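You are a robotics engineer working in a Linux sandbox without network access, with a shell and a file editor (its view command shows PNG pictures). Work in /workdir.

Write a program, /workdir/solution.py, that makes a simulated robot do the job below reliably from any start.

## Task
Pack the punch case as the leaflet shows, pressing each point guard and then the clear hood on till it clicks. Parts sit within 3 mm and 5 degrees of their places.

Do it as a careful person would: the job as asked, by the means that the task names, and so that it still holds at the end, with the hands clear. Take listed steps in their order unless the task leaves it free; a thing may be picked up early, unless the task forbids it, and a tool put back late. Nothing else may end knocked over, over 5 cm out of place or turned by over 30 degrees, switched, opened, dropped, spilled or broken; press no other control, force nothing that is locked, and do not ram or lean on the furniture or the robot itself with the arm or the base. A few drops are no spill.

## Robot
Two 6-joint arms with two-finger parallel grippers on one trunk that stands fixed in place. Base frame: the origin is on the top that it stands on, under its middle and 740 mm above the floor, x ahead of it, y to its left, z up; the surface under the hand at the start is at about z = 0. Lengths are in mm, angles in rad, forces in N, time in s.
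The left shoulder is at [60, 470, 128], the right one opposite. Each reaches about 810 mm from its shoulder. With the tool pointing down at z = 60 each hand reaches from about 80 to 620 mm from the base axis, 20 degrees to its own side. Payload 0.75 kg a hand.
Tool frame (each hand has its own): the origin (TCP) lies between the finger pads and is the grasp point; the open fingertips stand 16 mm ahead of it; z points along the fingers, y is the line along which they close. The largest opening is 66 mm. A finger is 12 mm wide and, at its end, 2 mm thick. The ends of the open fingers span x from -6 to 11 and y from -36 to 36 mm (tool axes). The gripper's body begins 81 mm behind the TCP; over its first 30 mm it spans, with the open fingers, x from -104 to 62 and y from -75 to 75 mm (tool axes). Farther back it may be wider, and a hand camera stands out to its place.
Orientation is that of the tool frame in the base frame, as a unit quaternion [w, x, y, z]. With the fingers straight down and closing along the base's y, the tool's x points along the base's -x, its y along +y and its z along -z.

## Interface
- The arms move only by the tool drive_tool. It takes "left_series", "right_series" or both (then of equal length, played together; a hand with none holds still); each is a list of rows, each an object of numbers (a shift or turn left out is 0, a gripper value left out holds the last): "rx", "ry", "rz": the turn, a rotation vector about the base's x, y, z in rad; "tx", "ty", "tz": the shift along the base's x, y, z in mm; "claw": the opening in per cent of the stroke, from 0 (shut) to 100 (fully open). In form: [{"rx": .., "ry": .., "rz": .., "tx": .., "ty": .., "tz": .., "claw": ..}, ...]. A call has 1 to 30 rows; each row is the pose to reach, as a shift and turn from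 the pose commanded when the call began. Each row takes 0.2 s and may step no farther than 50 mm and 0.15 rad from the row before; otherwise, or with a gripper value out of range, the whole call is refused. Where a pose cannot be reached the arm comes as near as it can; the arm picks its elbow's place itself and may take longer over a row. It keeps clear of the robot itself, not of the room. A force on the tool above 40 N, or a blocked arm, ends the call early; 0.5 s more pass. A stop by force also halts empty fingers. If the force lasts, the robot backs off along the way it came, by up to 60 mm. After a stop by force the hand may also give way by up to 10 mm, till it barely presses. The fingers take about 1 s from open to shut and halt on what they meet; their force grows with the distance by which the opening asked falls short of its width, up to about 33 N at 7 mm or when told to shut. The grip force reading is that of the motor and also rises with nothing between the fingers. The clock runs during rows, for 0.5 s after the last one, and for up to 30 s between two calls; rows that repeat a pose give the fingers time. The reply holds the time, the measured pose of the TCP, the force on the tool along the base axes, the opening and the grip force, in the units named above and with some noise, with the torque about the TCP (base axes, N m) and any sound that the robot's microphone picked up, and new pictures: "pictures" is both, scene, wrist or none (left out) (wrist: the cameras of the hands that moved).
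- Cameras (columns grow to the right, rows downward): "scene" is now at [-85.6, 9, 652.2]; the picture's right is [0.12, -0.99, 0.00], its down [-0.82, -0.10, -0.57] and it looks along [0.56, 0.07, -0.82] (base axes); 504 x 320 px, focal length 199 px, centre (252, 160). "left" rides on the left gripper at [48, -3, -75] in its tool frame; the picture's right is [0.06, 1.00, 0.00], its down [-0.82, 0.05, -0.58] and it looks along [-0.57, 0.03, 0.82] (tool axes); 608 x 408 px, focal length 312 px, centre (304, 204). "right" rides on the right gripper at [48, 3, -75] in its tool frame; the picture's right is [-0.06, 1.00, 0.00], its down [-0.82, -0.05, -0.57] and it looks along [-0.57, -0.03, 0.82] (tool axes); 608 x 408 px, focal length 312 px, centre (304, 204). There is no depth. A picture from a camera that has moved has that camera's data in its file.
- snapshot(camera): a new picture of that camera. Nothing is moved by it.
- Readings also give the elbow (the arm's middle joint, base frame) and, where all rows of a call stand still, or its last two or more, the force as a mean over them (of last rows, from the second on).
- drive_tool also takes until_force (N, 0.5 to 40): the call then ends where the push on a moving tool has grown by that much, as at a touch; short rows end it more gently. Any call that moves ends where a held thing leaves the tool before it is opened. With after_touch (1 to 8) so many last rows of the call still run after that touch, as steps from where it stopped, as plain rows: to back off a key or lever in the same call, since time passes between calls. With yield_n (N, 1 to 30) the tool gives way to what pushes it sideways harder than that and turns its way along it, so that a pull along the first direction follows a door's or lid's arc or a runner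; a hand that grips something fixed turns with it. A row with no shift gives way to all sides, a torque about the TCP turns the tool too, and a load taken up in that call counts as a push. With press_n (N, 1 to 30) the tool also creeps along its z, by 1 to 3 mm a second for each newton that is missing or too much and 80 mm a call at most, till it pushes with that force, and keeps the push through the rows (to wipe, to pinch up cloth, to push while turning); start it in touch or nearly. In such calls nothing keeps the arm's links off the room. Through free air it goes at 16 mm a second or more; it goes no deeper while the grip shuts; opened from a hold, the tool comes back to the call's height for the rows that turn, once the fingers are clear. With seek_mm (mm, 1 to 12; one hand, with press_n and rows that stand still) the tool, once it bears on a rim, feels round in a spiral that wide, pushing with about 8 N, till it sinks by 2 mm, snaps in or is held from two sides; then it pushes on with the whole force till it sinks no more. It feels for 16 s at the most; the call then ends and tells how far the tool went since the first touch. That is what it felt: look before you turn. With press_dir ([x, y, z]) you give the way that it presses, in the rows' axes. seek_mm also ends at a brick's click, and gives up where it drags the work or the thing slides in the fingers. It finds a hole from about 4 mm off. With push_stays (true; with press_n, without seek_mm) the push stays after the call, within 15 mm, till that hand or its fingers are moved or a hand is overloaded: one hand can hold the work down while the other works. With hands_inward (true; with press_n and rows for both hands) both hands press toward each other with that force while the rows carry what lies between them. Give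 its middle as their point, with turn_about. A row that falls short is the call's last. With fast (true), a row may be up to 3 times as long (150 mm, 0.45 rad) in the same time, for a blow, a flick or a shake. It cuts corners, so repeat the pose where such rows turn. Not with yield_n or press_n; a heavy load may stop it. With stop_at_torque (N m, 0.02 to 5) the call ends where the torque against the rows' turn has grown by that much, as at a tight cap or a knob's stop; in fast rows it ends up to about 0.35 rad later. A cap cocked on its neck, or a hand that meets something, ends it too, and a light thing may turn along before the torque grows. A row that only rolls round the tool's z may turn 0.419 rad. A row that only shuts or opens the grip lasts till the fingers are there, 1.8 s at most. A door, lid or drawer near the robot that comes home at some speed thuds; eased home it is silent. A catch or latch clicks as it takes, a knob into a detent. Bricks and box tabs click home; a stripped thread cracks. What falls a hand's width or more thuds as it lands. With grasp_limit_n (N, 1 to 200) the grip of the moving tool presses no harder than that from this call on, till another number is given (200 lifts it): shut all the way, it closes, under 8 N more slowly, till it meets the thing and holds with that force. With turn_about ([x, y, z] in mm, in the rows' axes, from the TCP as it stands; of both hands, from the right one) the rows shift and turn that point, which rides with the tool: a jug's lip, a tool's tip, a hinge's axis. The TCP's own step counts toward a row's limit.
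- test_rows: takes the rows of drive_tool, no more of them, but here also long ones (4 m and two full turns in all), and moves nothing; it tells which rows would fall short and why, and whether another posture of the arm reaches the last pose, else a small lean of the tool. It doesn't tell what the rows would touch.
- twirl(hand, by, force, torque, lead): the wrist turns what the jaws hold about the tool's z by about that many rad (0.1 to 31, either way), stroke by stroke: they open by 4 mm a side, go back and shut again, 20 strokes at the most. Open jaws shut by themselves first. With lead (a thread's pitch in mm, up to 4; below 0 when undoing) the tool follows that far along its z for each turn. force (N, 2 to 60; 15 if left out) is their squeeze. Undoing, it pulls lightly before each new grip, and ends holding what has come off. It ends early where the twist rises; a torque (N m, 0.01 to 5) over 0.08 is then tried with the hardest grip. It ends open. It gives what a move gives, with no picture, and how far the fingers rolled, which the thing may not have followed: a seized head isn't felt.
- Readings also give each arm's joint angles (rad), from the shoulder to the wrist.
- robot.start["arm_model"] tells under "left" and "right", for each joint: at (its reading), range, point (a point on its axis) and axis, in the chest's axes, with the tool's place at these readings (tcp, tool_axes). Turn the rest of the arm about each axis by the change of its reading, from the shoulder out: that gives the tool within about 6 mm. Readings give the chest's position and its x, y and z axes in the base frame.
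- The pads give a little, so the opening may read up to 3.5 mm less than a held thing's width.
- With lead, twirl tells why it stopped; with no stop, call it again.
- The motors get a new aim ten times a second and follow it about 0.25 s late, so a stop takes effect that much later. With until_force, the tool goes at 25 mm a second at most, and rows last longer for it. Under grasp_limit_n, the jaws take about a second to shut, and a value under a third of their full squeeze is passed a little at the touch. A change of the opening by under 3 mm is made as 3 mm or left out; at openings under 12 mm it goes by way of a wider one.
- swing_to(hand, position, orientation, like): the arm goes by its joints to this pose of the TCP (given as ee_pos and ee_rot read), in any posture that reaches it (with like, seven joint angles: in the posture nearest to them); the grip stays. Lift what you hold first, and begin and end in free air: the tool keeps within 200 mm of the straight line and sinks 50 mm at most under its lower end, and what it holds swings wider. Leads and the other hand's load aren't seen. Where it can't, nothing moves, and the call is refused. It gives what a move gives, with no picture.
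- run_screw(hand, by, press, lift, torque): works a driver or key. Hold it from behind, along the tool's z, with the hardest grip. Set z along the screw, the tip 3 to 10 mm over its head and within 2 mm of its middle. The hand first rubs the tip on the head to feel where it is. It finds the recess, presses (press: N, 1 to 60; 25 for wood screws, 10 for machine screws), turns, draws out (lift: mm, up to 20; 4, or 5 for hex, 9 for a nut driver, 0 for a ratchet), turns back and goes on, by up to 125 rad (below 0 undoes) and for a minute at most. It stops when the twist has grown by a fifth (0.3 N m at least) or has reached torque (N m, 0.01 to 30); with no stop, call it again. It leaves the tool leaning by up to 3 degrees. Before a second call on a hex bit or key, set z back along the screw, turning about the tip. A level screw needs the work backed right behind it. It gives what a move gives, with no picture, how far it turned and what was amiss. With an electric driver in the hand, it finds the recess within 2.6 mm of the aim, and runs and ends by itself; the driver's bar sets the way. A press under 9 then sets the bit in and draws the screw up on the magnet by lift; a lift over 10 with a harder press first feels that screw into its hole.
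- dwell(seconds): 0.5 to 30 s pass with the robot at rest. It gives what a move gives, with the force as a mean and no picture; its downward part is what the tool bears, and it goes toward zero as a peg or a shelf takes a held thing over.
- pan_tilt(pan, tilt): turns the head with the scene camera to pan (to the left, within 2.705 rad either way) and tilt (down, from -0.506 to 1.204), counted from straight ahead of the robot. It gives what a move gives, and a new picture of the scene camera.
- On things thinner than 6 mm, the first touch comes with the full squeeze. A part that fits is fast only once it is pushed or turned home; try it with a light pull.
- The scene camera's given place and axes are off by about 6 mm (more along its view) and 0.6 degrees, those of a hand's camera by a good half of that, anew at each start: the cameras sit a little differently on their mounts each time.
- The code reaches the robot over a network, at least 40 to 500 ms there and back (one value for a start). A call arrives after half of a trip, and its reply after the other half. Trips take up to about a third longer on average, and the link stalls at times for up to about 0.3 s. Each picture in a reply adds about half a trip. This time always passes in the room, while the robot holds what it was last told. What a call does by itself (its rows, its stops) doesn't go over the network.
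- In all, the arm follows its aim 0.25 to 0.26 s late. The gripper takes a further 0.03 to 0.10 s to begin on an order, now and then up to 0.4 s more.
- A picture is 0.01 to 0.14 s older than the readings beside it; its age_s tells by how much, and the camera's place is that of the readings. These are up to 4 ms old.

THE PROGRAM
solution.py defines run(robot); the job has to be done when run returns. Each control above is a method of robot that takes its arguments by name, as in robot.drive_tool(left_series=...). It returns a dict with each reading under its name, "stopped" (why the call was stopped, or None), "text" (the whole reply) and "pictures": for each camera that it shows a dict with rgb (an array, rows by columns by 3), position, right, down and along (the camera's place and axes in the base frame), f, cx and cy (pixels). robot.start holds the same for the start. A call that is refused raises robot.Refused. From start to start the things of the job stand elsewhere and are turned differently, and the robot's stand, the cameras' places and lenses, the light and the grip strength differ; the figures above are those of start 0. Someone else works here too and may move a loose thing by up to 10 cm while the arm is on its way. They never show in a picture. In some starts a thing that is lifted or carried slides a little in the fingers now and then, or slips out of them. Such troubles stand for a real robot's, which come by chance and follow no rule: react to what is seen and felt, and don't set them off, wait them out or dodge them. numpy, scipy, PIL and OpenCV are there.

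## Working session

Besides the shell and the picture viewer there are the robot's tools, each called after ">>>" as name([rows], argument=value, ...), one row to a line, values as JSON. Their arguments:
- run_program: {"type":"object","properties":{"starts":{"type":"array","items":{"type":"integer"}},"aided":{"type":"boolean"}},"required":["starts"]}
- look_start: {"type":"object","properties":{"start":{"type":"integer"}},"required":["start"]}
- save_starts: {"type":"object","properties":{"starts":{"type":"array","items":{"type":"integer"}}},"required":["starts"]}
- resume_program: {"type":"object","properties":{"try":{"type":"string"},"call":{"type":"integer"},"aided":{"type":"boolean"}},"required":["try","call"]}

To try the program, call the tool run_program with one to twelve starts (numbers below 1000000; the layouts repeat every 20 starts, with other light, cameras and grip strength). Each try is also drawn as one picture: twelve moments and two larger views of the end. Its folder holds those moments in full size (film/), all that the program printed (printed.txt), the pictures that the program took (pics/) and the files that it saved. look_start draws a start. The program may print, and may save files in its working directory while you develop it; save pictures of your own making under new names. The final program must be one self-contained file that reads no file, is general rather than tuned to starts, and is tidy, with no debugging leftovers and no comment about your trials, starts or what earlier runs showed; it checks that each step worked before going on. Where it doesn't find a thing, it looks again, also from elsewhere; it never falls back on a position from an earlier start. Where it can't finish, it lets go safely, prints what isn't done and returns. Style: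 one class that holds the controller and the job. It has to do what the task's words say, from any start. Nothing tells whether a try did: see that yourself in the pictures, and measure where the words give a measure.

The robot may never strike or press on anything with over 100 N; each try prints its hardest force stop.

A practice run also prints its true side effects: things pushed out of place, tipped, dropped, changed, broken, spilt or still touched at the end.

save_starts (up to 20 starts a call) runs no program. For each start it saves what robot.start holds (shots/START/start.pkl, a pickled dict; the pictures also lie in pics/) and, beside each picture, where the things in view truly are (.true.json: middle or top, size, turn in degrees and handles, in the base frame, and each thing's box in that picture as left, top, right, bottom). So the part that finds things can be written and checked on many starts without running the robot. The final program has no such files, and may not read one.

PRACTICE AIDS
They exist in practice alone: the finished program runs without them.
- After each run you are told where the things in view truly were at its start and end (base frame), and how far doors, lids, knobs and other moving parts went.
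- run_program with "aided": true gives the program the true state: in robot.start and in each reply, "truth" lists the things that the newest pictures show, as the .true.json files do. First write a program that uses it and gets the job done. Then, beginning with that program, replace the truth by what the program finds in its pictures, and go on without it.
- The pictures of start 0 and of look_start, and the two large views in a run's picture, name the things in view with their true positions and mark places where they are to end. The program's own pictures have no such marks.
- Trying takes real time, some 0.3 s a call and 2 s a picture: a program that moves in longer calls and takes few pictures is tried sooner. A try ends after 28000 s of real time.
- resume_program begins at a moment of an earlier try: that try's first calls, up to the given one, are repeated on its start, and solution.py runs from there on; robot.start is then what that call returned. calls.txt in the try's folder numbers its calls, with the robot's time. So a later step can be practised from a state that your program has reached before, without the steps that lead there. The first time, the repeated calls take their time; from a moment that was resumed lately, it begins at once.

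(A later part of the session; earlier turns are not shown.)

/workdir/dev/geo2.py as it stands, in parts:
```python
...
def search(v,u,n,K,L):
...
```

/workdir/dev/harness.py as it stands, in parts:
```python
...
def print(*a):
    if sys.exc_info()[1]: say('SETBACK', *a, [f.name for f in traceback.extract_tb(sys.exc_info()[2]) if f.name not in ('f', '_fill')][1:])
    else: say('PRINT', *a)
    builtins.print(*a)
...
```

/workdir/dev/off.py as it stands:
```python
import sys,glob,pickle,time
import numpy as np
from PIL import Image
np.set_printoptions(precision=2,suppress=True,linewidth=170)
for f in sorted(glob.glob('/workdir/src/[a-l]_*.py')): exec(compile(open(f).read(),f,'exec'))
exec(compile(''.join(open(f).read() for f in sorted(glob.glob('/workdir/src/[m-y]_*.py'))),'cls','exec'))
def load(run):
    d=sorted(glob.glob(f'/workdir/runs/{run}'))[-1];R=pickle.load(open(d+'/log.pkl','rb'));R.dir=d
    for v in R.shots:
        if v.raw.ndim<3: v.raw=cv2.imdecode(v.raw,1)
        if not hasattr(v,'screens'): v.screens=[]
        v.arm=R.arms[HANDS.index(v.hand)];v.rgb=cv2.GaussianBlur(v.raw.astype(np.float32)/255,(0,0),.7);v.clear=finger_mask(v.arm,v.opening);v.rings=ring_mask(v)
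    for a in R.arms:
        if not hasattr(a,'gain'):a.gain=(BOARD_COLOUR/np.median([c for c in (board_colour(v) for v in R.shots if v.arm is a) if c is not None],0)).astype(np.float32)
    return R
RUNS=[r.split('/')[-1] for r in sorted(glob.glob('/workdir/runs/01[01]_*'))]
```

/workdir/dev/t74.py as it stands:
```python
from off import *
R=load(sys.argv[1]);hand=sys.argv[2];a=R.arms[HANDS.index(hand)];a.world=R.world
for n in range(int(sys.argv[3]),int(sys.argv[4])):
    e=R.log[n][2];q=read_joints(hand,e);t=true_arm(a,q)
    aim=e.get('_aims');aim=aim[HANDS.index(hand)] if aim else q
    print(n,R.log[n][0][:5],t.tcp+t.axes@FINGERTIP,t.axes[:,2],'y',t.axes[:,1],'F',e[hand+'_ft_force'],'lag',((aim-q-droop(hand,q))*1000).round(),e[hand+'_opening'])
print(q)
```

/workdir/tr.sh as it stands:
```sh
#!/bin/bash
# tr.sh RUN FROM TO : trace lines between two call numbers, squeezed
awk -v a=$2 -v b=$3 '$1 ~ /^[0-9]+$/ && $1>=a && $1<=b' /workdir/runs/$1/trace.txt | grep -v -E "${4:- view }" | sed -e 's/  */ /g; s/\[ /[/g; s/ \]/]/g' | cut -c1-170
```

```bash
cd /workdir/dev; python3 t74.py 033_start56 left 316 323;python3 t74.py 033_start56 right 316 323; python3 t74.py 033_start57 left 133 140; python3 t74.py 033_start57 right 133 140
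```

```text
316 drive [ -0.87 -29.93  68.16] [ 0.07 -0.4  -0.91] y [ 0.99  0.17 -0.  ] F [-6.7, 14.6, -4.8] lag [-0. -2.  4. -2. -4.  4.] 19.1
317 drive [  0.73 -30.72  69.12] [ 0.08 -0.4  -0.91] y [0.98 0.18 0.  ] F [-6.5, 13.8, -6.0] lag [-0. -2.  5.  2. -3. -6.] 19.1
318 drive [  0.58 -30.39  62.77] [ 0.07 -0.39 -0.92] y [0.98 0.18 0.  ] F [-7.7, 15.2, -3.6] lag [-1.  6.  6.  3. -2. -2.] 19.1
319 drive [  0.71 -31.12  64.49] [ 0.07 -0.39 -0.92] y [0.98 0.18 0.  ] F [3.1, -6.3, -3.2] lag [ -1. -13.   6.   2.  -1.  -2.] 19.1
320 drive [  0.6  -31.07  64.76] [ 0.07 -0.39 -0.92] y [0.98 0.18 0.  ] F [3.9, -6.1, -4.1] lag [ -1. -13.   5.   2.  -0.  -2.] 19.1
321 drive [  0.3  -31.02  64.52] [ 0.07 -0.4  -0.92] y [0.98 0.18 0.  ] F [3.6, -9.6, -1.5] lag [ -0. -11.   7.  -1.  -1.  -2.] 19.1
322 drive [  0.2  -31.03  64.62] [ 0.07 -0.4  -0.92] y [0.98 0.18 0.  ] F [3.5, -8.6, -2.1] lag [ -0. -11.   7.  -1.  -1.  -3.] 19.1
[ 1.15  0.61  1.22  0.08  0.92 -0.25]
316 drive [-114.79  -49.58   85.32] [ 0.45  0.06 -0.89] y [-0.15  0.99 -0.01] F [-1.0, -0.3, -0.8] lag [ 1.  1.  3. -2. -3.  6.] 66.0
317 drive [-114.83  -49.58   85.49] [ 0.45  0.06 -0.89] y [-0.15  0.99 -0.01] F [0.1, -0.3, -0.2] lag [ 1.  1.  4. -3. -3.  7.] 66.0
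318 drive [-114.82  -49.6    85.61] [ 0.45  0.06 -0.89] y [-0.15  0.99 -0.01] F [-0.1, 0.1, -0.7] lag [ 1.  1.  4. -4. -4.  6.] 66.0
319 drive [-114.73  -49.51   85.7 ] [ 0.45  0.06 -0.89] y [-0.15  0.99 -0.01] F [1.1, -0.6, -1.7] lag [ 1.  2.  4. -4. -4.  6.] 66.0
320 drive [-114.72  -49.51   85.8 ] [ 0.45  0.06 -0.89] y [-0.15  0.99 -0.01] F [-0.6, -0.6, -0.7] lag [ 1.  2.  4. -4. -4.  7.] 66.0
321 drive [-114.72  -49.5    85.88] [ 0.45  0.06 -0.89] y [-0.15  0.99 -0.01] F [0.5, -0.9, -0.6] lag [ 1.  2.  4. -4. -4.  7.] 66.0
322 drive [-114.63  -49.47   85.9 ] [ 0.45  0.06 -0.89] y [-0.15  0.99 -0.01] F [0.4, -0.5, -1.8] lag [ 2.  2.  5. -4. -4.  7.] 66.0
[ 1.53  0.15  1.89 -0.56  1.06  1.66]
133 drive [ 2.14 -2.5  69.57] [ 0.07 -0.19 -0.98] y [0.94 0.35 0.  ] F [4.6, -8.4, 2.2] lag [-1.  5. -3.  1.  1. -2.] 15.8
134 drive [ 0.67 -2.34 69.21] [ 0.06 -0.18 -0.98] y [ 0.94  0.34 -0.  ] F [-7.9, 14.7, -5.3] lag [-1.  5. -0. -2. -3.  1.] 15.8
135 drive [ 1.28 -2.26 63.17] [ 0.06 -0.18 -0.98] y [ 0.94  0.34 -0.  ] F [-3.3, 5.6, 1.9] lag [-0. 14.  1.  1. -0. -1.] 15.8
136 drive [ 1.75 -2.48 63.83] [ 0.06 -0.18 -0.98] y [ 0.94  0.34 -0.  ] F [8.9, -17.0, 0.0] lag [-1. -9. -1. -0. -1.  1.] 15.8
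137 drive [ 1.49 -2.59 64.03] [ 0.06 -0.18 -0.98] y [ 0.94  0.34 -0.  ] F [7.7, -13.1, -1.5] lag [-1. -8. -2. -0.  0.  1.] 15.8
138 drive [ 0.82 -1.14 59.53] [ 0.06 -0.18 -0.98] y [ 0.94  0.35 -0.  ] F [0.8, -3.1, -4.5] lag [ -1.  -5. -14.  -1.  12.   3.] 15.8
139 drive [ 0.3  -0.79 60.81] [ 0.06 -0.17 -0.98] y [ 0.94  0.35 -0.  ] F [-2.7, 5.6, -6.5] lag [ -1.  -5. -10.  -1.   5.   3.] 15.8
[ 1.12  0.66  1.09  0.04  1.24 -0.14]
133 drive [-99.57 -50.48  90.57] [ 0.62  0.26 -0.74] y [-0.39  0.92 -0.01] F [1.4, 1.3, -1.8] lag [-1.  2. -4.  2. -1.  1.] 65.9
134 drive [-99.52 -50.39  90.79] [ 0.62  0.26 -0.74] y [-0.39  0.92 -0.01] F [0.5, 1.0, -2.4] lag [-1.  3. -3.  2. -1.  1.] 65.9
135 drive [-99.61 -50.35  90.96] [ 0.62  0.26 -0.74] y [-0.39  0.92 -0.01] F [0.9, 1.6, -1.1] lag [-1.  3. -3.  2. -1.  1.] 65.9
136 drive [-99.61 -50.34  91.11] [ 0.62  0.26 -0.74] y [-0.39  0.92 -0.01] F [1.3, 1.1, -1.6] lag [-1.  3. -3.  2. -2. -0.] 65.9
137 drive [-99.71 -50.    91.22] [ 0.62  0.26 -0.74] y [-0.39  0.92 -0.01] F [1.3, 0.6, 0.1] lag [-1.  3. -2.  2. -1. -0.] 65.9
138 drive [-99.74 -49.99  91.31] [ 0.62  0.26 -0.74] y [-0.39  0.92 -0.01] F [0.3, 1.1, -0.9] lag [-2.  3. -2.  3. -2. -0.] 65.9
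139 drive [-99.74 -49.99  91.39] [ 0.62  0.26 -0.74] y [-0.39  0.92 -0.01] F [1.3, 0.6, -0.2] lag [-2.  3. -2.  3. -2. -0.] 65.9
[ 1.55  0.07  2.1  -0.98  0.92  1.69]
```

```bash
cd /workdir; ls runs | tr '\n' ' ' | tail -c 700; echo; for d in runs/030_start* runs/031* runs/032*; do echo "$d: $(grep -c SETBACK $d/trace.txt) $(tail -n 1 $d/printed.txt | cut -c1-100)"; done; grep -H SETBACK runs/03[0-2]*/trace.txt | cut -c1-170
```

```text
5_start9 016_start0 016_start1 016_start11 016_start12 016_start7 017_start0 017_start3 018_start0 018_start1 018_start14 018_start3 018_start5 018_start9 019_start0 019_start1 019_start12 019_start15 019_start9 020_start14 021_start14 022_start14 023_start14 024_start14 025_start14 026_start14 027_start9 028_start10 028_start15 028_start16 028_start17 028_start4 028_start6 029_start6 030_start20 030_start21 030_start22 030_start23 030_start25 030_start27 030_start28 030_start29 030_start31 030_start32 030_start33 030_start37 031_start22 032_start27 033_start42 033_start43 033_start44 033_start47 033_start48 033_start50 033_start53 033_start54 033_start56 033_start57 033_start58 033_start59 
runs/030_start20: 0 the case is packed
runs/030_start21: 0 the case is packed
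runs/030_start22: 7 not done: red guard, yellow guard, yellow guard, green guard, green guard, canister, hood
runs/030_start23: 1 the case is packed
runs/030_start25: 1 the case is packed
runs/030_start27: 7 the case is packed
runs/030_start28: 1 the case is packed
runs/030_start29: 0 the case is packed
runs/030_start31: 2 the case is packed
runs/030_start32: 0 the case is packed
runs/030_start33: 9 not done: red guard, yellow guard, yellow guard, green guard, green guard, canister, hood
runs/030_start37: 3 the case is packed
runs/031_start22: 0 
runs/032_start27: 0 the case is packed
runs/030_start22/trace.txt:249 SETBACK setback: stopped in row 4 (right hand): the force on the tool passed its limit at 40 N (the readings are from after the stop); the 
runs/030_start22/trace.txt:440 SETBACK setback: the red guard is not in its place ['advance', 'fill', 'check']
runs/030_start22/trace.txt:623 SETBACK setback: the red guard is not in its place ['advance', 'fill', 'check']
runs/030_start22/trace.txt:826 SETBACK setback: the red guard is not in its place ['advance', 'fill', 'check']
runs/030_start22/trace.txt:1010 SETBACK setback: the red guard is not in its place ['advance', 'fill', 'check']
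runs/030_start22/trace.txt:1202 SETBACK setback: the red guard is not in its place ['advance', 'fill', 'check']
runs/030_start22/trace.txt:1390 SETBACK setback: the red guard is not in its place ['advance', 'fill', 'check']
runs/030_start23/trace.txt:381 SETBACK setback: no yellow guard is to be seen ['advance', 'fill', 'next_part']
runs/030_start25/trace.txt:288 SETBACK setback: the red guard is not where it was ['advance', 'fill', 'next_part', 'inspect']
runs/030_start27/trace.txt:330 SETBACK setback: the red guard is not where it was ['advance', 'fill', 'next_part', 'inspect']
runs/030_start27/trace.txt:644 SETBACK setback: no room to take the hood by its ends ['advance', 'fill', 'upright_hood', 'plan_swing']
runs/030_start27/trace.txt:688 SETBACK setback: the hood is not in its place ['advance', 'fill', 'check']
runs/030_start27/trace.txt:722 SETBACK setback: no room to take the hood by its ends ['advance', 'fill', 'upright_hood', 'plan_swing']
runs/030_start27/trace.txt:748 SETBACK setback: the hood is not to be seen ['advance', 'fill', 'upright_hood', 'inspect_hood']
runs/030_start27/trace.txt:783 SETBACK setback: no room to take the hood by its ends ['advance', 'fill', 'upright_hood', 'plan_swing']
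runs/030_start27/trace.txt:820 SETBACK setback: no room to take the hood by its ends ['advance', 'fill', 'upright_hood', 'plan_swing']
runs/030_start28/trace.txt:479 SETBACK setback: the green guard is not where it was ['advance', 'fill', 'next_part', 'inspect']
runs/030_start31/trace.txt:548 SETBACK setback: the green guard is not where it was ['advance', 'fill', 'next_part', 'inspect']
runs/030_start31/trace.txt:574 SETBACK setback: no green guard is to be seen ['advance', 'fill', 'next_part']
runs/030_start33/trace.txt:270 SETBACK setback: the yellow guard is not where it was ['advance', 'fill', 'make_room', 'inspect']
runs/030_start33/trace.txt:498 SETBACK setback: the red guard is not in its place ['advance', 'fill', 'check']
runs/030_start33/trace.txt:706 SETBACK setback: the red guard is not in its place ['advance', 'fill', 'check']
runs/030_start33/trace.txt:926 SETBACK setback: the red guard is not in its place ['advance', 'fill', 'check']
runs/030_start33/trace.txt:1145 SETBACK setback: the red guard is not in its place ['advance', 'fill', 'check']
runs/030_start33/trace.txt:1361 SETBACK setback: the red guard is not in its place ['advance', 'fill', 'check']
runs/030_start33/trace.txt:1409 SETBACK setback: stopped in row 30 (left hand): the force on the tool passed its limit at 44 N (the readings are from after the stop); the
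runs/030_start33/trace.txt:1411 SETBACK setback: stopped in row 9 (left hand): the force on the tool passed its limit at 45 N (the readings are from after the stop); the 
runs/030_start33/trace.txt:1412 SETBACK setback: stopped in row 23 (left hand): the force on the tool passed its limit at 41 N (the readings are from after the stop); the
runs/030_start37/trace.txt:621 SETBACK setback: the hand is held off its place ['advance', 'fill', 'upright_hood', 'closed_on_top', 'touch', 'settle']
runs/030_start37/trace.txt:646 SETBACK setback: the hood is not to be seen ['advance', 'fill', 'upright_hood', 'inspect_hood']
runs/030_start37/trace.txt:696 SETBACK setback: the fingers did not close on the hood ['advance', 'fill', 'take']
```

```bash
cd /workdir; for d in runs/033_start*; do echo "$d calls $(wc -l < $d/calls.txt) snaps $(grep -c -i -E 'TEXT.*(snap|click)' $d/trace.txt) slid $(grep -c -E 'hold n. True' $d/trace.txt) pecks $(grep -c 'lower -8.0' $d/trace.txt) via $(grep -c "'via'" $d/trace.txt) swings $(grep -c SWING $d/trace.txt) $(tail -n 1 $d/trace.txt)"; done; grep -h TEXT runs/033_start*/trace.txt | cut -d' ' -f3- | sed 's/[0-9.-]\+/N/g' | sort | uniq -c | sort -rn | head; ls runs/033_start42
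```

```text
runs/033_start42 calls 620 snaps 7 slid 1 pecks 1 via 1 swings 0 620 real 1898 cpu 280
runs/033_start43 calls 706 snaps 7 slid 5 pecks 1 via 5 swings 0 706 real 2069 cpu 335
runs/033_start44 calls 649 snaps 7 slid 4 pecks 2 via 2 swings 0 649 real 2042 cpu 322
runs/033_start47 calls 734 snaps 7 slid 0 pecks 5 via 4 swings 1 734 real 2128 cpu 341
runs/033_start48 calls 644 snaps 7 slid 0 pecks 1 via 3 swings 0 644 real 1959 cpu 304
runs/033_start50 calls 665 snaps 7 slid 0 pecks 3 via 4 swings 0 665 real 2032 cpu 325
runs/033_start53 calls 700 snaps 7 slid 1 pecks 3 via 4 swings 0 700 real 2082 cpu 340
runs/033_start54 calls 655 snaps 7 slid 1 pecks 3 via 1 swings 1 655 real 2032 cpu 290
runs/033_start56 calls 839 snaps 7 slid 2 pecks 16 via 0 swings 0 839 real 2259 cpu 358
runs/033_start57 calls 687 snaps 7 slid 0 pecks 4 via 0 swings 1 687 real 1974 cpu 296
runs/033_start58 calls 652 snaps 7 slid 0 pecks 6 via 3 swings 0 652 real 1963 cpu 306
runs/033_start59 calls 750 snaps 7 slid 4 pecks 2 via 2 swings 3 750 real 2077 cpu 290
     84 heard: snap
calls.txt
film
film.png
log.pkl
pics
printed.txt
solution.py
trace.txt
```

```bash
cd /workdir; grep -E '=== slot|lower |sunk|SETBACK' runs/033_start56/trace.txt | sed -e 's/  */ /g; s/\[ /[/g; s/ \]/]/g' | cut -c1-100 | head -90; grep -n "SLOTS\b" src/f_things.py | head; sed -n '/^def slot/,/^LAST/p' src/f_things.py
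```

```text
30 === slot 0
54 lower 10.9 foot [-0.07 87.66 38.98] tilt 1.0 F [-7.2, 13.9, -5.3]
55 lower -8.0 foot [0.04 86.62 44.98] tilt 0.4 F [0.1, -0.4, -5.2]
58 lower 11.9 foot [-0.58 87.13 39.64] tilt 1.0 F [-3.1, 5.0, -2.9]
59 lower -8.0 foot [-1.11 86.03 45.78] tilt 0.6 F [2.8, -8.6, -0.9]
65 lower 10.7 foot [0.35 85.9 40.06] tilt 0.9 F [-5.4, 8.7, -1.6]
66 lower -8.0 foot [0.96 84.93 42.86] tilt 0.5 F [5.5, -10.4, -1.9]
71 lower 10.6 foot [-0.71 88.08 40.22] tilt 1.0 F [-3.0, 5.2, -3.2]
72 lower -8.0 foot [-0.09 86.95 48.81] tilt 0.1 F [6.1, -8.8, -0.6]
73 SETBACK setback: the hand is held off its place ['advance', 'fill', 'fetch', 'insert', 'settle']
84 lower 5.6 foot [-160.82 171.66 0.02] tilt 1.1 F [-1.0, 1.9, -3.1]
111 === slot 0
129 lower 11.6 foot [-0.31 87.73 35.73] tilt 1.1 F [-2.1, 6.0, -2.3]
131 sunk [0.17 0.08 4.72] tilt 0.2 [2.7, -4.9, 0.7]
137 === slot 1
163 lower 11.1 foot [-0.46 58.88 38.71] tilt 1.4 F [-4.6, 11.3, -4.4]
164 lower -8.0 foot [-0.29 57.94 42.75] tilt 0.9 F [3.5, -8.1, -3.0]
177 lower 9.8 foot [-0.3 59.02 39.52] tilt 1.2 F [-4.4, 8.1, -2.6]
178 lower -8.0 foot [0.66 57.89 47.52] tilt 1.3 F [4.6, -11.5, 1.4]
185 lower 10.9 foot [-0.56 57.66 39.45] tilt 0.8 F [-0.4, 1.6, 0.1]
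186 lower -8.0 foot [-0.56 56.91 46.41] tilt 0.7 F [-2.7, 5.8, -4.9]
195 lower 10.4 foot [0.05 59.28 39.69] tilt 1.3 F [-4.3, 10.8, -3.6]
196 lower -8.0 foot [0.43 58.25 47.42] tilt 1.1 F [1.8, -4.8, -1.4]
201 lower 11.9 foot [-0.01 57.43 39.87] tilt 1.1 F [-8.7, 19.1, -4.5]
202 lower -8.0 foot [0.62 55.86 46.51] tilt 1.0 F [8.1, -18.4, 2.0]
208 lower 11.4 foot [-1.3 59.32 40.32] tilt 0.9 F [-1.2, 1.5, 0.8]
209 lower -8.0 foot [-1.39 58.74 47.73] tilt 0.9 F [3.2, -6.0, -0.2]
218 lower 10.6 foot [0.5 58.65 35.28] tilt 1.6 F [4.6, -11.2, 1.8]
220 sunk [-0.64 -0.06 4.8] tilt 0.3 [-3.4, 8.3, -3.8]
225 === slot 2
243 lower 9.7 foot [0.05 29.88 36.16] tilt 0.8 F [-5.0, 12.1, -5.6]
245 sunk [-0.05 0.39 3.5] tilt 0.1 [-0.1, 1.0, -3.6]
250 === slot 3
274 lower 11.3 foot [-0.89 0.56 40.95] tilt 1.2 F [-8.3, 18.5, -6.1]
275 lower -8.0 foot [-1.35 -0.74 49.58] tilt 0.7 F [-5.0, 12.1, -6.7]
286 lower 10.5 foot [0.07 0.38 39.25] tilt 0.8 F [1.8, -4.4, 0.2]
287 lower -8.0 foot [-0.06 0.16 44.09] tilt 0.4 F [0.2, -1.4, -4.7]
292 lower 11.4 foot [0.35 0.71 33.76] tilt 1.4 F [2.6, -4.8, -1.1]
294 sunk [0.01 0.71 2.96] tilt 0.3 [7.6, -16.1, 1.7]
300 === slot 4
318 lower 11.2 foot [0.29 -28.8 38.84] tilt 0.5 F [-7.7, 15.2, -3.6]
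319 lower -8.0 foot [0.48 -29.64 40.56] tilt 0.4 F [3.1, -6.3, -3.2]
321 SETBACK setback: the hand is held off its place ['advance', 'fill', 'fetch', 'insert', 'settle']
332 lower 7.5 foot [-160.28 172.37 0.15] tilt 1.0 F [0.8, 7.2, -3.2]
360 === slot 4
391 lower 11.6 foot [-0.58 -28.49 35.18] tilt 1.1 F [-1.7, 3.7, -4.2]
393 sunk [0.19 -1.06 5.85] tilt 0.2 [0.9, -2.1, -1.7]
399 === slot 5
425 lower 12.4 foot [-0.26 -57.65 37.89] tilt 0.4 F [-3.7, 10.6, -4.1]
427 sunk [-0.26 -0.2 7.92] tilt 0.3 [-2.1, 3.6, -3.9]
432 === slot 6
454 lower 10.5 foot [0.43 86.43 81.03] tilt 1.0 F [-0.1, -6.1, -1.2]
456 sunk [0.06 -0.2 1.65] tilt 0.2 [-0.9, -1.2, -0.2]
475 === slot 7
496 lower 12.5 foot [-0.67 58.82 80.59] tilt 1.2 F [-2.2, 2.0, -1.8]
498 sunk [-0.66 -0.46 2.14] tilt 0.2 [2.2, -1.2, -1.8]
517 === slot 8
535 lower 9.9 foot [0.32 28.83 82.87] tilt 0.9 F [1.3, -4.0, -1.3]
537 sunk [0.65 0.43 2.19] tilt 0.2 [0.4, 1.6, -1.1]
555 === slot 9
573 lower 2.9 foot [-154.12 92.29 9.65] tilt 90.0 F [-0.3, -1.9, -0.4]
603 lower 11.1 foot [0.02 0.46 81.65] tilt 1.6 F [-2.2, 1.3, -2.0]
605 sunk [-0. 0.2 1.18] tilt 0.2 [2.7, -3.9, -0.7]
623 === slot 10
645 lower 10.8 foot [-0.67 -29.34 83.56] tilt 1.0 F [-4.0, -5.3, -3.7]
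647 sunk [0.24 1.38 2.05] tilt 0.3 [0.9, 4.4, -0.1]
666 === slot 11
689 lower 10.5 foot [0.3 -58.17 88.29] tilt 0.4 F [-1.5, -0.8, 2.9]
690 lower -8.0 foot [0.42 -57.48 96.8] tilt 1.0 F [6.8, 11.0, 2.2]
701 lower 11.3 foot [0.34 -57.66 88.32] tilt 0.3 F [-4.8, -8.0, 0.4]
702 lower -8.0 foot [0.55 -57.26 94.84] tilt 0.9 F [3.9, 6.0, 1.3]
704 lower 11.4 foot [0.3 -57.24 88.76] tilt 0.2 F [-6.4, -10.9, -0.8]
705 lower -8.0 foot [0.95 -56.93 94.78] tilt 0.8 F [4.5, 7.9, 1.7]
710 lower 12.0 foot [-0.2 -59.69 82.25] tilt 1.2 F [-1.8, -2.1, -2.2]
712 sunk [1.39 1.35 2.27] tilt 0.4 [4.9, 7.3, 1.6]
731 === slot 12
750 lower 11.6 foot [-0.58 -87.45 34.59] tilt 1.5 F [-0.9, 1.0, -0.4]
752 sunk [-0.4 0.18 1.26] tilt 0.0 [-4.1, -6.9, -4.1]
757 === slot 13
797 lower 9.9 foot [-1.14 -1.25 35.63] tilt 0.7 F [3.4, 7.0, -0.5]
801 sunk [0.24 -0.26 1.86] tilt 0.2 [-2.5, -6.2, -5.6]
33:SLOTS = ([slot(PUNCHES[k // 2], HOLES[k, 1], 55.0, 22.0, (10, 5)) for k in range(6)]
36:LAST = len(SLOTS) - 1
def slot(kind, y, z, entry, steps, free=None, on=None):
    """A place in the case.

    The heights above it are where its part meets the tight fit, through which it is then
    lowered, and where it is clear of everything. A guard's slot is on that of its punch.
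    """
    return Bag(kind=kind, centre=np.array([0.0, y, z]), axes=np.eye(3), entry=entry, steps=steps,
               free=free or entry, on=on, snaps=kind is HOOD or on is not None)


SLOTS = ([slot(PUNCHES[k // 2], HOLES[k, 1], 55.0, 22.0, (10, 5)) for k in range(6)]
         + [slot(GUARDS[k // 2], HOLES[k, 1], 82.5, 19.0, (6, 1.5), on=k) for k in range(6)]
         + [slot(CANISTER, HOLES[6, 1], 44.0, 22.0, (7, 1)), slot(HOOD, 0.0, 60.5, 22.0, (10, 6, 3, 1), free=76.0)])
LAST = len(SLOTS) - 1
```

```bash
cd /workdir; cat src/e_colour.py src/f_things.py
```

```text
# ---------------------------------------------------------------- colours

RED, YELLOW, GREEN, WHITE, MILKY = range(5)
BOARD_COLOUR = np.array([0.33, 0.44, 0.56])
# Sums of red, green and blue that are greater inside a thing of each colour than round it.
TINTS = np.array([[1, -1, 0], [0.5, 0.5, -1], [-0.9, 1.8, -0.9], [0, 0, 0], [0, 0, 1]], np.float32)


def board_colour(view):
    """The board's colour in a picture; None if too little of it shows."""
    points = np.stack(grid(np.r_[-100:-45:9, 50:145:12], np.arange(-280, 285, 12.0), [BOARD_TOP]), -1)
    rgb = sample(view.rgb, project(view, points))[visible(view, points)]
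    rgb = rgb[rgb[:, 2] > 1.08 * rgb[:, 0]]
    return np.median(rgb, 0) if len(rgb) > 25 else None


def balanced(view, pixels):
    return sample(view.rgb, pixels) * view.arm.gain


def shares(rgb):
    """How surely each of these balanced colours is red, yellow or gold, green, white, and milky."""
    r, g, b = np.moveaxis(rgb, -1, 0)
    most = np.maximum(np.maximum(r, g), b)
    u, v = (r - g) / (most + 0.05), (g - b) / (most + 0.05)
    red = np.minimum((u - 0.12) / 0.25, (0.35 - v) / 0.15)
    yellow = np.minimum((v - 0.2) / 0.15, (u + 0.25) / 0.1)
    green = np.minimum((-u - 0.24) / 0.15, (v - 0.08) / 0.15)
    white = np.minimum(np.minimum((0.15 - np.abs(v + 0.04)) / 0.06, (0.16 - np.abs(u + 0.05)) / 0.05), (most - 0.2) / 0.1)
    milky = np.minimum(np.minimum((r / (b + 0.01) - 0.6) / 0.04, (-v - 0.02) / 0.04), (b - 0.45) / 0.12)
    return np.clip(np.stack([red, yellow, green, white, milky], -1), 0, 1)


# ---------------------------------------------------------------- the things

# A thing has a kind, a centre and axes. Its z points the way that is up in the packed case.
# A round kind is made of cylinders: radius, half length, middle along z, rounding, colour.
POINT_HALF, POINT_AT, SHANK_HALF, SHANK_AT = 14.5, 20.5, 19.0, -16.0
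SIZES = (("small", "red", 7.0), ("medium", "yellow", 8.5), ("large", "green", 10.0))
PUNCHES = [Bag(name=f"{size} punch", radius=r, half=35.0, grip_at=-7.0, colour=YELLOW,
               pieces=[(r - 3.3, POINT_HALF, POINT_AT, 0.5, YELLOW), (r, SHANK_HALF, SHANK_AT, 1.5, WHITE)])
           for size, _, r in SIZES]
GUARDS = [Bag(name=f"{colour} guard", radius=r, half=11.5, grip_at=1.0, colour=k, pieces=[(r - 0.3, 11.35, 0.0, 1.2, k)])
          for k, (_, colour, r) in enumerate(SIZES)]
CANISTER = Bag(name="canister", radius=11.1, half=24.0, grip_at=11.0, colour=WHITE, pieces=[(11.1, 24.0, 0.0, 0.8, WHITE)])
HOOD = Bag(name="hood", colour=MILKY, half=40.5, grip_at=20.0, size=np.array([25.5, 106.5, 40.5]))
LEAFLET = Bag(name="leaflet", colour=WHITE, size=np.array([0.0, 210.0, 153.0]))


def new_thing(kind, centre, axes):
    return Bag(kind=kind, centre=np.array(centre, float), axes=axes, support=0.0, facing=False, views=[])


def slot(kind, y, z, entry, steps, free=None, on=None):
    """A place in the case.

    The heights above it are where its part meets the tight fit, through which it is then
    lowered, and where it is clear of everything. A guard's slot is on that of its punch.
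    """
    return Bag(kind=kind, centre=np.array([0.0, y, z]), axes=np.eye(3), entry=entry, steps=steps,
               free=free or entry, on=on, snaps=kind is HOOD or on is not None)


SLOTS = ([slot(PUNCHES[k // 2], HOLES[k, 1], 55.0, 22.0, (10, 5)) for k in range(6)]
         + [slot(GUARDS[k // 2], HOLES[k, 1], 82.5, 19.0, (6, 1.5), on=k) for k in range(6)]
         + [slot(CANISTER, HOLES[6, 1], 44.0, 22.0, (7, 1)), slot(HOOD, 0.0, 60.5, 22.0, (10, 6, 3, 1), free=76.0)])
LAST = len(SLOTS) - 1


def lies(thing):
    return abs(thing.axes[2, 2]) < 0.5


def lengthwise(hood):
    """The yaw of a level frame whose y runs along the hood, to the left."""
    along = hood.axes[:, 1] * np.sign(hood.axes[1, 1])
    return np.arctan2(-along[0], along[1])


def rest_spread(thing):
    """How unsure the pose of a resting thing is: one that lies flat can only turn and slide."""
    flat = abs(thing.axes[2, 2]) > 0.998 or abs(thing.axes[2, 2]) < 0.05
    return spread_of([0.4, 0.4, 5], [2, 2, 0.6]) if flat else spread_of(5, 2)


def skin(thing):
    return thing.centre + skin_of(thing.kind) @ thing.axes.T


def top_of(thing):
    return skin(thing)[:, 2].max()


def solids_of(thing):
    if thing.kind is HOOD:
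        return [box(thing.centre, HOOD.size, thing.axes)]
    if thing.kind is LEAFLET:
        return [box(thing.centre + 19 * thing.axes[:, 0], LEAFLET.size + [20, 2, 4], thing.axes)]
    return [box(thing.centre + at * thing.axes[:, 2], [radius, half + 1.5 * (thing.kind in PUNCHES)], thing.axes)
            for radius, half, at, _, _ in thing.kind.pieces]


def skin_of(kind):
    """A few points spread over a thing's surface, in its own axes."""
    if kind is HOOD:
        return np.stack(grid((-1, 1), (-1, -0.4, 0.4, 1), (-1, 1)), -1) * HOOD.size
    along, around = grid(np.array([-1, 0, 1]) * kind.half, np.arange(8) * np.pi / 4)
    return np.where(along > 0, kind.pieces[0][0], kind.radius)[:, None] * heading(around) + along[:, None] * UP


def held_balls(kind, centre, axes):
    """Balls that cover a thing at this pose in the tool's frame."""
    if kind is HOOD:
        middles, radius = np.stack(grid((-16, 16), np.linspace(-97, 97, 9), (-31, 0, 31)), -1), 11.0
    else:
        middles, radius = np.linspace(-1, 1, 5)[:, None] * (kind.half - 0.8 * kind.radius) * UP, kind.radius + 1
    return np.c_[centre + middles @ axes.T, np.full(len(middles), radius)]


def ground(points, fixtures=FIXTURES):
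    """The height of what lies under these points."""
    height = np.zeros(points.shape[:-1])
    for solid in fixtures:
        over = (np.abs(points - solid.centre)[..., :2] < solid.half[:2]).all(-1)
        height = np.maximum(height, over * (solid.centre[2] + solid.half[2]))
    return height


# A cylinder's outline: which end each point is on (0 for a side), and where along that stretch.
OUTLINE_END = np.repeat([0, 0, -1, 1], 8)
OUTLINE_SIDE = np.repeat([-1, 1, 0, 0], 8)
OUTLINE_SHARE = np.tile(np.linspace(-0.86, 0.86, 8), 4)


def cylinder_outline(eye, centre, axis, radius, half, rim):
    """Points round the outlines of cylinders as the eye sees them, their normals, and which count."""
    along = ((eye - centre) * axis).sum(-1, keepdims=True)
    aside = eye - centre - along * axis
    graze = np.arccos(np.minimum(radius / (norm(aside)[..., None] + 1e-9), 1))
    face_shows = OUTLINE_END * along > half
    around = np.where(face_shows, np.pi - (np.pi - graze) * OUTLINE_SHARE, graze * OUTLINE_SHARE)
    around = np.where(OUTLINE_END == 0, graze * OUTLINE_SIDE, around)[..., None]
    centre, axis, aside = centre[..., None, :], axis[..., None, :], unit(aside)[..., None, :]
    radial = np.cos(around) * aside + np.sin(around) * cross(axis, aside)
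    offsets = np.where(OUTLINE_END == 0, OUTLINE_SHARE, OUTLINE_END)[:, None] * (half - rim) * axis + (radius - rim) * radial
    normals = unit(cross(np.where(OUTLINE_END[:, None] == 0, axis, cross(axis, radial)), centre + offsets - eye))
    normals *= np.sign((normals * offsets).sum(-1, keepdims=True))
    return centre + offsets + rim * normals, normals, face_shows | (graze > 0.6)


def box_edges(size, step):
    """Points along the edges of a box, with the outward directions of the two faces that meet there."""
    rows = []
    for i, j, k in ((0, 1, 2), (1, 2, 0), (2, 0, 1)):
        count = int(2 * size[k] / step)
        for a, b, t in zip(*grid((-1, 1), (-1, 1), (np.arange(count) * 2 + 1) / max(count, 1) - 1)):
            one, two = a * np.eye(3)[i], b * np.eye(3)[j]
            rows.append([(one + two + t * np.eye(3)[k]) * size, one, two])
    return np.moveaxis(np.array(rows), 1, 0)


HOOD.edges = box_edges(HOOD.size, 9)
LEAFLET.edges = box_edges(LEAFLET.size, 12)
LEAFLET.edges = LEAFLET.edges[:, (LEAFLET.edges[0, :, 2] < 0) & (LEAFLET.edges[1:, :, 0].sum(0) < 0)]


def outline(kind, centre, axes, eye):
    """Points on the outline of things of one kind, their normals, which count, and the colour inside."""
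    if kind in (HOOD, LEAFLET):
        points, one, two = (edges @ back(axes) for edges in kind.edges)
        points = points + centre[..., None, :]
        normals = unit(cross(cross(one, two), points - eye))
        if kind is LEAFLET:
            upper, outward = np.ones(points.shape[:-1], bool), one + two + axes[..., None, :, 0]
        else:
            upper = np.maximum(one[..., 2], two[..., 2]) > 0.72
            outward = one * (one[..., 2:] < 0.72) + two * (two[..., 2:] < 0.72)
        normals *= np.sign((normals * outward).sum(-1, keepdims=True))
        shows = [((eye - points) * face).sum(-1) > 0 for face in (one, two)]
        colours = np.where(upper.reshape(-1, upper.shape[-1])[0] & (kind is HOOD), MILKY, WHITE)
        return points, normals, upper | (shows[0] != shows[1]), colours
    found = []
    for radius, half, at, rim, colour in kind.pieces:
        points, normals, counts = cylinder_outline(eye, centre + at * axes[..., 2], axes[..., 2], radius, half, rim)
        found.append((points, normals, counts & (OUTLINE_END * at >= 0), np.full(len(OUTLINE_END), colour)))
    return [np.concatenate(some, axis) for some, axis in zip(zip(*found), (-2, -2, -1, 0))]


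def steps_in(inner, outer, colours):
    """How much the picture falls off from inner to outer colours, on the outline of these colours."""
    fall = inner - outer
    return np.where(colours == WHITE, norm(fall) / 1.7, (fall * TINTS[colours]).sum(-1))


def evidence(kind, centres, axes, views):
    """For each of many poses of a thing, how many points of its outline stand out, and how many could."""
    total, count = 0.0, 0
    for view in views:
        points, normals, counts, colours = outline(kind, centres, axes, view.at)
        width = max(1.6, 1.5 * depth(view, np.mean(centres, 0)) / view.f)
        pixels = [project(view, points + way * width * normals) for way in (-1, 1)]
        inner, outer = (balanced(view, some) for some in pixels)
        score = np.clip(steps_in(inner, outer, colours) / np.where(colours < WHITE, 0.22, 0.1), -1, 1)
        score *= np.where(colours == kind.colour, shares(inner)[..., kind.colour], 0.4)
        counts = counts & in_sight(view, pixels[0]) & in_sight(view, pixels[1])
        counts &= sample(view.rings, (pixels[0] + pixels[1]) / 2) < 128
        total, count = total + (score * counts).sum(-1), count + counts.sum(-1)
    return total, count


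def likeness(kind, centres, axes, views):
    total, count = evidence(kind, centres, axes, views)
    return total / (count + 8)


def cover(kind, centres, axes, views):
    """For each of many poses of a part, how much more of its colour than of others its first piece covers."""
    radius, half, at, rim, colour = kind.pieces[0]
    middles, total = centres + at * axes[..., 2], 0.0
    for view in views:
        middle = project(view, middles)[:, None]
        spokes = project(view, cylinder_outline(view.at, middles, axes[..., 2], radius, half, rim)[0]) - middle
        spokes = np.take_along_axis(spokes, np.arctan2(spokes[..., 1], spokes[..., 0]).argsort(1)[..., None], 1)
        chords = np.roll(spokes, 1, 1) - np.roll(spokes, -1, 1)
        areas = (chords[..., 0] * spokes[..., 1] - chords[..., 1] * spokes[..., 0]) / 4
        rgb = view.rgb * view.arm.gain
        light = np.clip(rgb.max(-1) / 0.3, 0.2, 1)
        votes = (2 * shares(rgb / np.maximum(light, 0.4)[..., None])[..., colour] - 1) * light * (view.clear > 250)
        votes = np.mean([sample(np.float32(votes), middle + np.sqrt(k / 8) * spokes) for k in (1, 3, 5, 7)], 0)
        total = total + (votes * areas).sum(1) * (depth(view, middles.mean(0)) / view.f) ** 2
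    return total / (4 * radius * half)


def fit_pose(thing, views, spread, reaches, blockers):
    """Fits a thing's pose to its outlines, given the covariance of its turn and place.

    Its support becomes the share of the outline that is found where it belongs.
    """
    centre0, axes0, prior = thing.centre, thing.axes, np.linalg.inv(spread)
    thing.support, thing.sought, thing.spread = 0.0, 0, spread
    for reach in reaches:
        rows = [np.zeros((0, 12))]
        for view in views:
            points, normals, counts, colours = outline(thing.kind, thing.centre, thing.axes, view.at)
            counts = counts & visible(view, points, blockers)
            points, normals, colours = points[counts], normals[counts], colours[counts]
            pixel = depth(view, points)[:, None] / view.f
            span = np.ceil(max(reach * view.f / norm(thing.centre - view.at), 2))
            offsets = np.arange(-span - 1, span + 1.01, 0.5)
            lines = project(view, points[:, None] + normals[:, None] * (offsets * pixel)[..., None])
            rgb = balanced(view, lines)
            response = steps_in(rgb[:, :-4], rgb[:, 4:], colours[:, None])
            shift, height = peaks(response * (1 - 0.4 * (offsets[2:-2] / span) ** 2), offsets[2:-2])
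            found = np.clip(height / np.where(colours < WHITE, 0.06, 0.03) - 0.4, 0, 1)
            if thing.kind.colour < WHITE:
                beyond = balanced(view, project(view, points + normals * np.maximum(3.5, 3 * pixel)))
                found *= 1 - 0.7 * shares(beyond)[:, thing.kind.colour] * (colours < WHITE)
            edges = points + normals * shift[:, None] * pixel
            plain = in_sight(view, lines).all(1) & (sample(view.rings, project(view, edges)) < 128)
            rows.append(np.c_[edges, points, normals, pixel, found, colours][plain])
        rows = np.vstack(rows)
        if len(rows) < 8:
            return thing
        edges, normals, pixel, found = rows[:, :3], rows[:, 6:9], rows[:, 9], rows[:, 10]
        local, noise = (rows[:, 3:6] - thing.centre) @ thing.axes, np.hypot(0.5 * pixel, 0.25)
        trust = found * np.where(rows[:, 11] == thing.kind.colour, 1, 0.3)
        for _ in range(4):
            levers = local @ thing.axes.T
            miss = ((edges - thing.centre - levers) * normals).sum(1)
            slope = np.c_[cross(levers, normals), normals]
            width = np.maximum(noise, 0.3 * reach)
            weight = 0.25 * trust / (width ** 2 + miss ** 2)
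            thing.spread = np.linalg.inv(slope.T * weight @ slope + prior)
            away = np.r_[turn_of(thing.axes @ axes0.T), thing.centre - centre0]
            step = thing.spread @ (slope.T * weight @ miss - prior @ away)
            thing.axes, thing.centre = turn(step[:3]) @ thing.axes, thing.centre + step[3:]
        thing.support, thing.sought = (found * np.exp(-0.5 * (miss / (1.5 * noise)) ** 2)).sum() / (len(rows) + 4), len(rows)
    return thing


def spread_of(turns, shifts, axes=np.eye(3)):
    """A covariance from the doubts in turn (degrees) about, and shift along, each of these axes."""
    both = np.kron(np.eye(2), axes)
    return both @ np.diag(np.r_[np.ones(3) * turns * DEG, np.ones(3) * shifts] ** 2) @ both.T


def hollowness(guard, views, blockers):
    """How clearly a bore shows in a guard's lower end and in its upper end.

    Also gives for each end how well the pictures show it; 1 is well enough.
    """
    kind, ring = guard.kind, heading(np.arange(24) * np.pi / 12) @ guard.axes.T
    shifts = np.stack(grid(*[np.arange(-1.5, 1.6, 0.5)] * 2), -1)[:, None] @ guard.axes[:, :2].T
    bore, shown = np.zeros(2), np.zeros(2)
    for end, way in enumerate((-1, 1)):
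        middle = guard.centre + way * kind.half * guard.axes[:, 2]
        for view in views:
            facing = way * unit(view.at - middle) @ guard.axes[:, 2]
            if facing > 0.3 and visible(view, middle + (kind.radius - 2) * ring, blockers).mean() > 0.85:
                rings = np.array([middle + shifts + (kind.radius - inset) * ring for inset in (4.4, 2.3)])
                inner, rim = np.maximum(balanced(view, project(view, rings)) @ (TINTS[kind.colour] + 0.5), 0) + 0.04
                weight = (facing * kind.radius * view.f / norm(view.at - middle) / 7) ** 2
                bore[end] += weight * np.percentile(np.log(rim / inner), 12, axis=1).max()
                shown[end] += weight
    return bore / np.maximum(shown, 1e-6), shown
```

```bash
cd /workdir; cat > dev/t90.py <<'E'
import re,glob,collections,numpy as np
ent={'p':42.0,'g':90.0,'c':42.0,'h':42.0}
D=collections.defaultdict(list);U=collections.defaultdict(list)
for f in sorted(glob.glob('/workdir/runs/03[03]_start*/trace.txt')):
    L=open(f).read().split('\n');slot=0;last=None
    for l in L:
        m=re.search(r'=== slot (\d+)',l)
        if m: slot=int(m[1]);last=None
        k='p' if slot<6 else 'g' if slot<12 else 'c' if slot==12 else 'h'
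        m=re.search(r'lower (-?[\d.]+) foot \[([^\]]*)\]',l)
        if m:
            d=float(m[1]);p=np.array(m[2].split(),float)
            if d==-8 and last is not None: D[k,'no'].append(ent[k]-last[2]);U[k].append(p[2]-last[2]);last=None
            else: last=p
        if ' sunk ' in l and last is not None: D[k,'in'].append(ent[k]-last[2]);last=None
for k in sorted(D): print(k,len(D[k]),np.histogram(D[k],np.arange(-2,13))[0])
print('bins',np.arange(-2,12))
for k in U: print('up',k,np.histogram(U[k],np.arange(-2,13))[0])
E
python3 dev/t90.py
```

```text
('c', 'in') 22 [0 0 0 0 0 0 1 9 7 5 0 0 0 0]
('c', 'no') 8 [0 0 0 1 5 2 0 0 0 0 0 0 0 0]
('g', 'in') 134 [ 0  0  0  0  0  0  3  6 22 44 32 22  4  1]
('g', 'no') 13 [0 1 0 7 5 0 0 0 0 0 0 0 0 0]
('h', 'in') 22 [0 0 0 0 0 0 0 5 7 9 1 0 0 0]
('h', 'no') 2 [0 0 0 1 0 1 0 0 0 0 0 0 0 0]
('p', 'in') 144 [ 0  0  0  0  0  0 16 32 36 40 19  1  0  0]
('p', 'no') 67 [ 0  1  1 16 37 12  0  0  0  0  0  0  0  0]
bins [-2 -1  0  1  2  3  4  5  6  7  8  9 10 11]
up p [ 0  0  1  2  4  2  7  9 16 18  6  2  0  0]
up g [0 0 0 0 0 0 1 2 5 1 2 2 0 0]
up h [0 0 0 0 0 0 1 0 0 1 0 0 0 0]
up c [0 0 0 0 2 1 1 0 1 2 0 1 0 0]
```

```bash
cd /workdir; ./tr.sh 030_start37 605 623; cd dev; python3 t74.py 030_start37 right 615 623 | cut -c1-150;  python3 t74.py 030_start37 left 615 623 | cut -c1-150
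```

```text
613 hood [81.43 38.54 51.21] [0. 0. 1.] yaw 0.6 sup 0.84
621 SETBACK setback: the hand is held off its place ['advance', 'fill', 'upright_hood', 'closed_on_top', 'touch', 'settle']
622 grip 12.0 -> 12.0 0.0
615 drive [-141.89 -369.52  279.4 ] [ 0.1   0.1  -0.99] y [-0.44  0.9   0.05] F [-2.2, 0.0, 2.0] lag [-11.   6.   1.   4.   2. -11.] 66.0
616 drive [-141.84 -369.52  279.23] [ 0.1   0.1  -0.99] y [-0.44  0.9   0.05] F [-3.1, 1.2, 1.9] lag [-11.   6.   0.   4.   3. -11.] 66.0
617 drive [-141.91 -369.69  279.15] [ 0.1   0.1  -0.99] y [-0.44  0.9   0.05] F [-3.0, -0.2, 0.8] lag [-10.   7.  -0.   4.   3. -10.] 66.0
618 drive [-141.84 -369.74  279.  ] [ 0.1   0.1  -0.99] y [-0.44  0.9   0.05] F [-1.4, 0.3, 0.8] lag [-10.   6.  -0.   4.   2. -10.] 66.0
619 drive [-141.84 -369.74  279.  ] [ 0.1   0.1  -0.99] y [-0.44  0.9   0.05] F [-3.0, 0.4, 0.0] lag [-10.   6.  -0.   4.   2. -10.] 66.0
620 drive [-141.76 -369.73  278.92] [ 0.1   0.1  -0.99] y [-0.44  0.9   0.05] F [-1.8, -0.3, 0.1] lag [-10.   6.  -0.   4.   2. -10.] 66.0
621 drive [-141.76 -369.66  278.92] [ 0.1   0.1  -0.99] y [-0.44  0.9   0.05] F [-2.6, -0.7, 0.1] lag [-10.   6.  -0.   4.   3. -10.] 66.0
622 drive [-141.62 -369.63  278.83] [ 0.1   0.1  -0.99] y [-0.44  0.9   0.05] F [-1.9, -0.2, 0.0] lag [-10.   5.  -0.   4.   2. -10.] 66.0
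[ 0.51 -0.83  2.   -0.    1.9   0.01]
615 drive [ 82.05  38.66 114.48] [ 0.19 -0.28 -0.94] y [0.83 0.56 0.  ] F [9.3, -10.3, 1.7] lag [  1.  -1. -12.   1.  11.   1.] 1.0
616 drive [ 82.16  37.46 102.5 ] [ 0.19 -0.29 -0.94] y [ 0.83  0.56 -0.  ] F [7.2, -10.3, 2.0] lag [ 1.  2. -3.  0.  5.  2.] 1.0
617 drive [81.45 38.55 99.78] [ 0.19 -0.28 -0.94] y [0.83 0.56 0.  ] F [4.5, -4.8, 2.1] lag [ 1.  6. -5.  1.  5.  1.] 1.0
618 drive [ 81.01  39.08 100.16] [ 0.19 -0.28 -0.94] y [ 0.83  0.56 -0.  ] F [-1.2, 2.5, 1.2] lag [ 1.  9. -3.  0. -1. -0.] 1.0
619 drive [ 81.54  38.13 100.03] [ 0.19 -0.28 -0.94] y [ 0.83  0.56 -0.  ] F [-6.2, 10.0, -2.5] lag [ 1. 12. -2.  0.  0.  0.] 1.0
620 drive [82.07 37.15 99.51] [ 0.19 -0.28 -0.94] y [0.83 0.56 0.  ] F [-4.3, 6.3, -0.5] lag [ 0. 10.  6.  2. -4. -1.] 1.0
621 drive [81.77 37.1  99.45] [ 0.19 -0.28 -0.94] y [ 0.83  0.56 -0.  ] F [-2.3, 2.6, 1.5] lag [ 0. 14.  2.  0.  5. -0.] 1.0
622 drive [83.07 37.49 99.98] [ 0.19 -0.28 -0.94] y [0.83 0.56 0.  ] F [-3.3, 6.9, 1.0] lag [ 1. 14.  5.  5.  3. -0.] 12.0
[ 0.97  0.53  1.21  0.01  1.08 -0.04]
```

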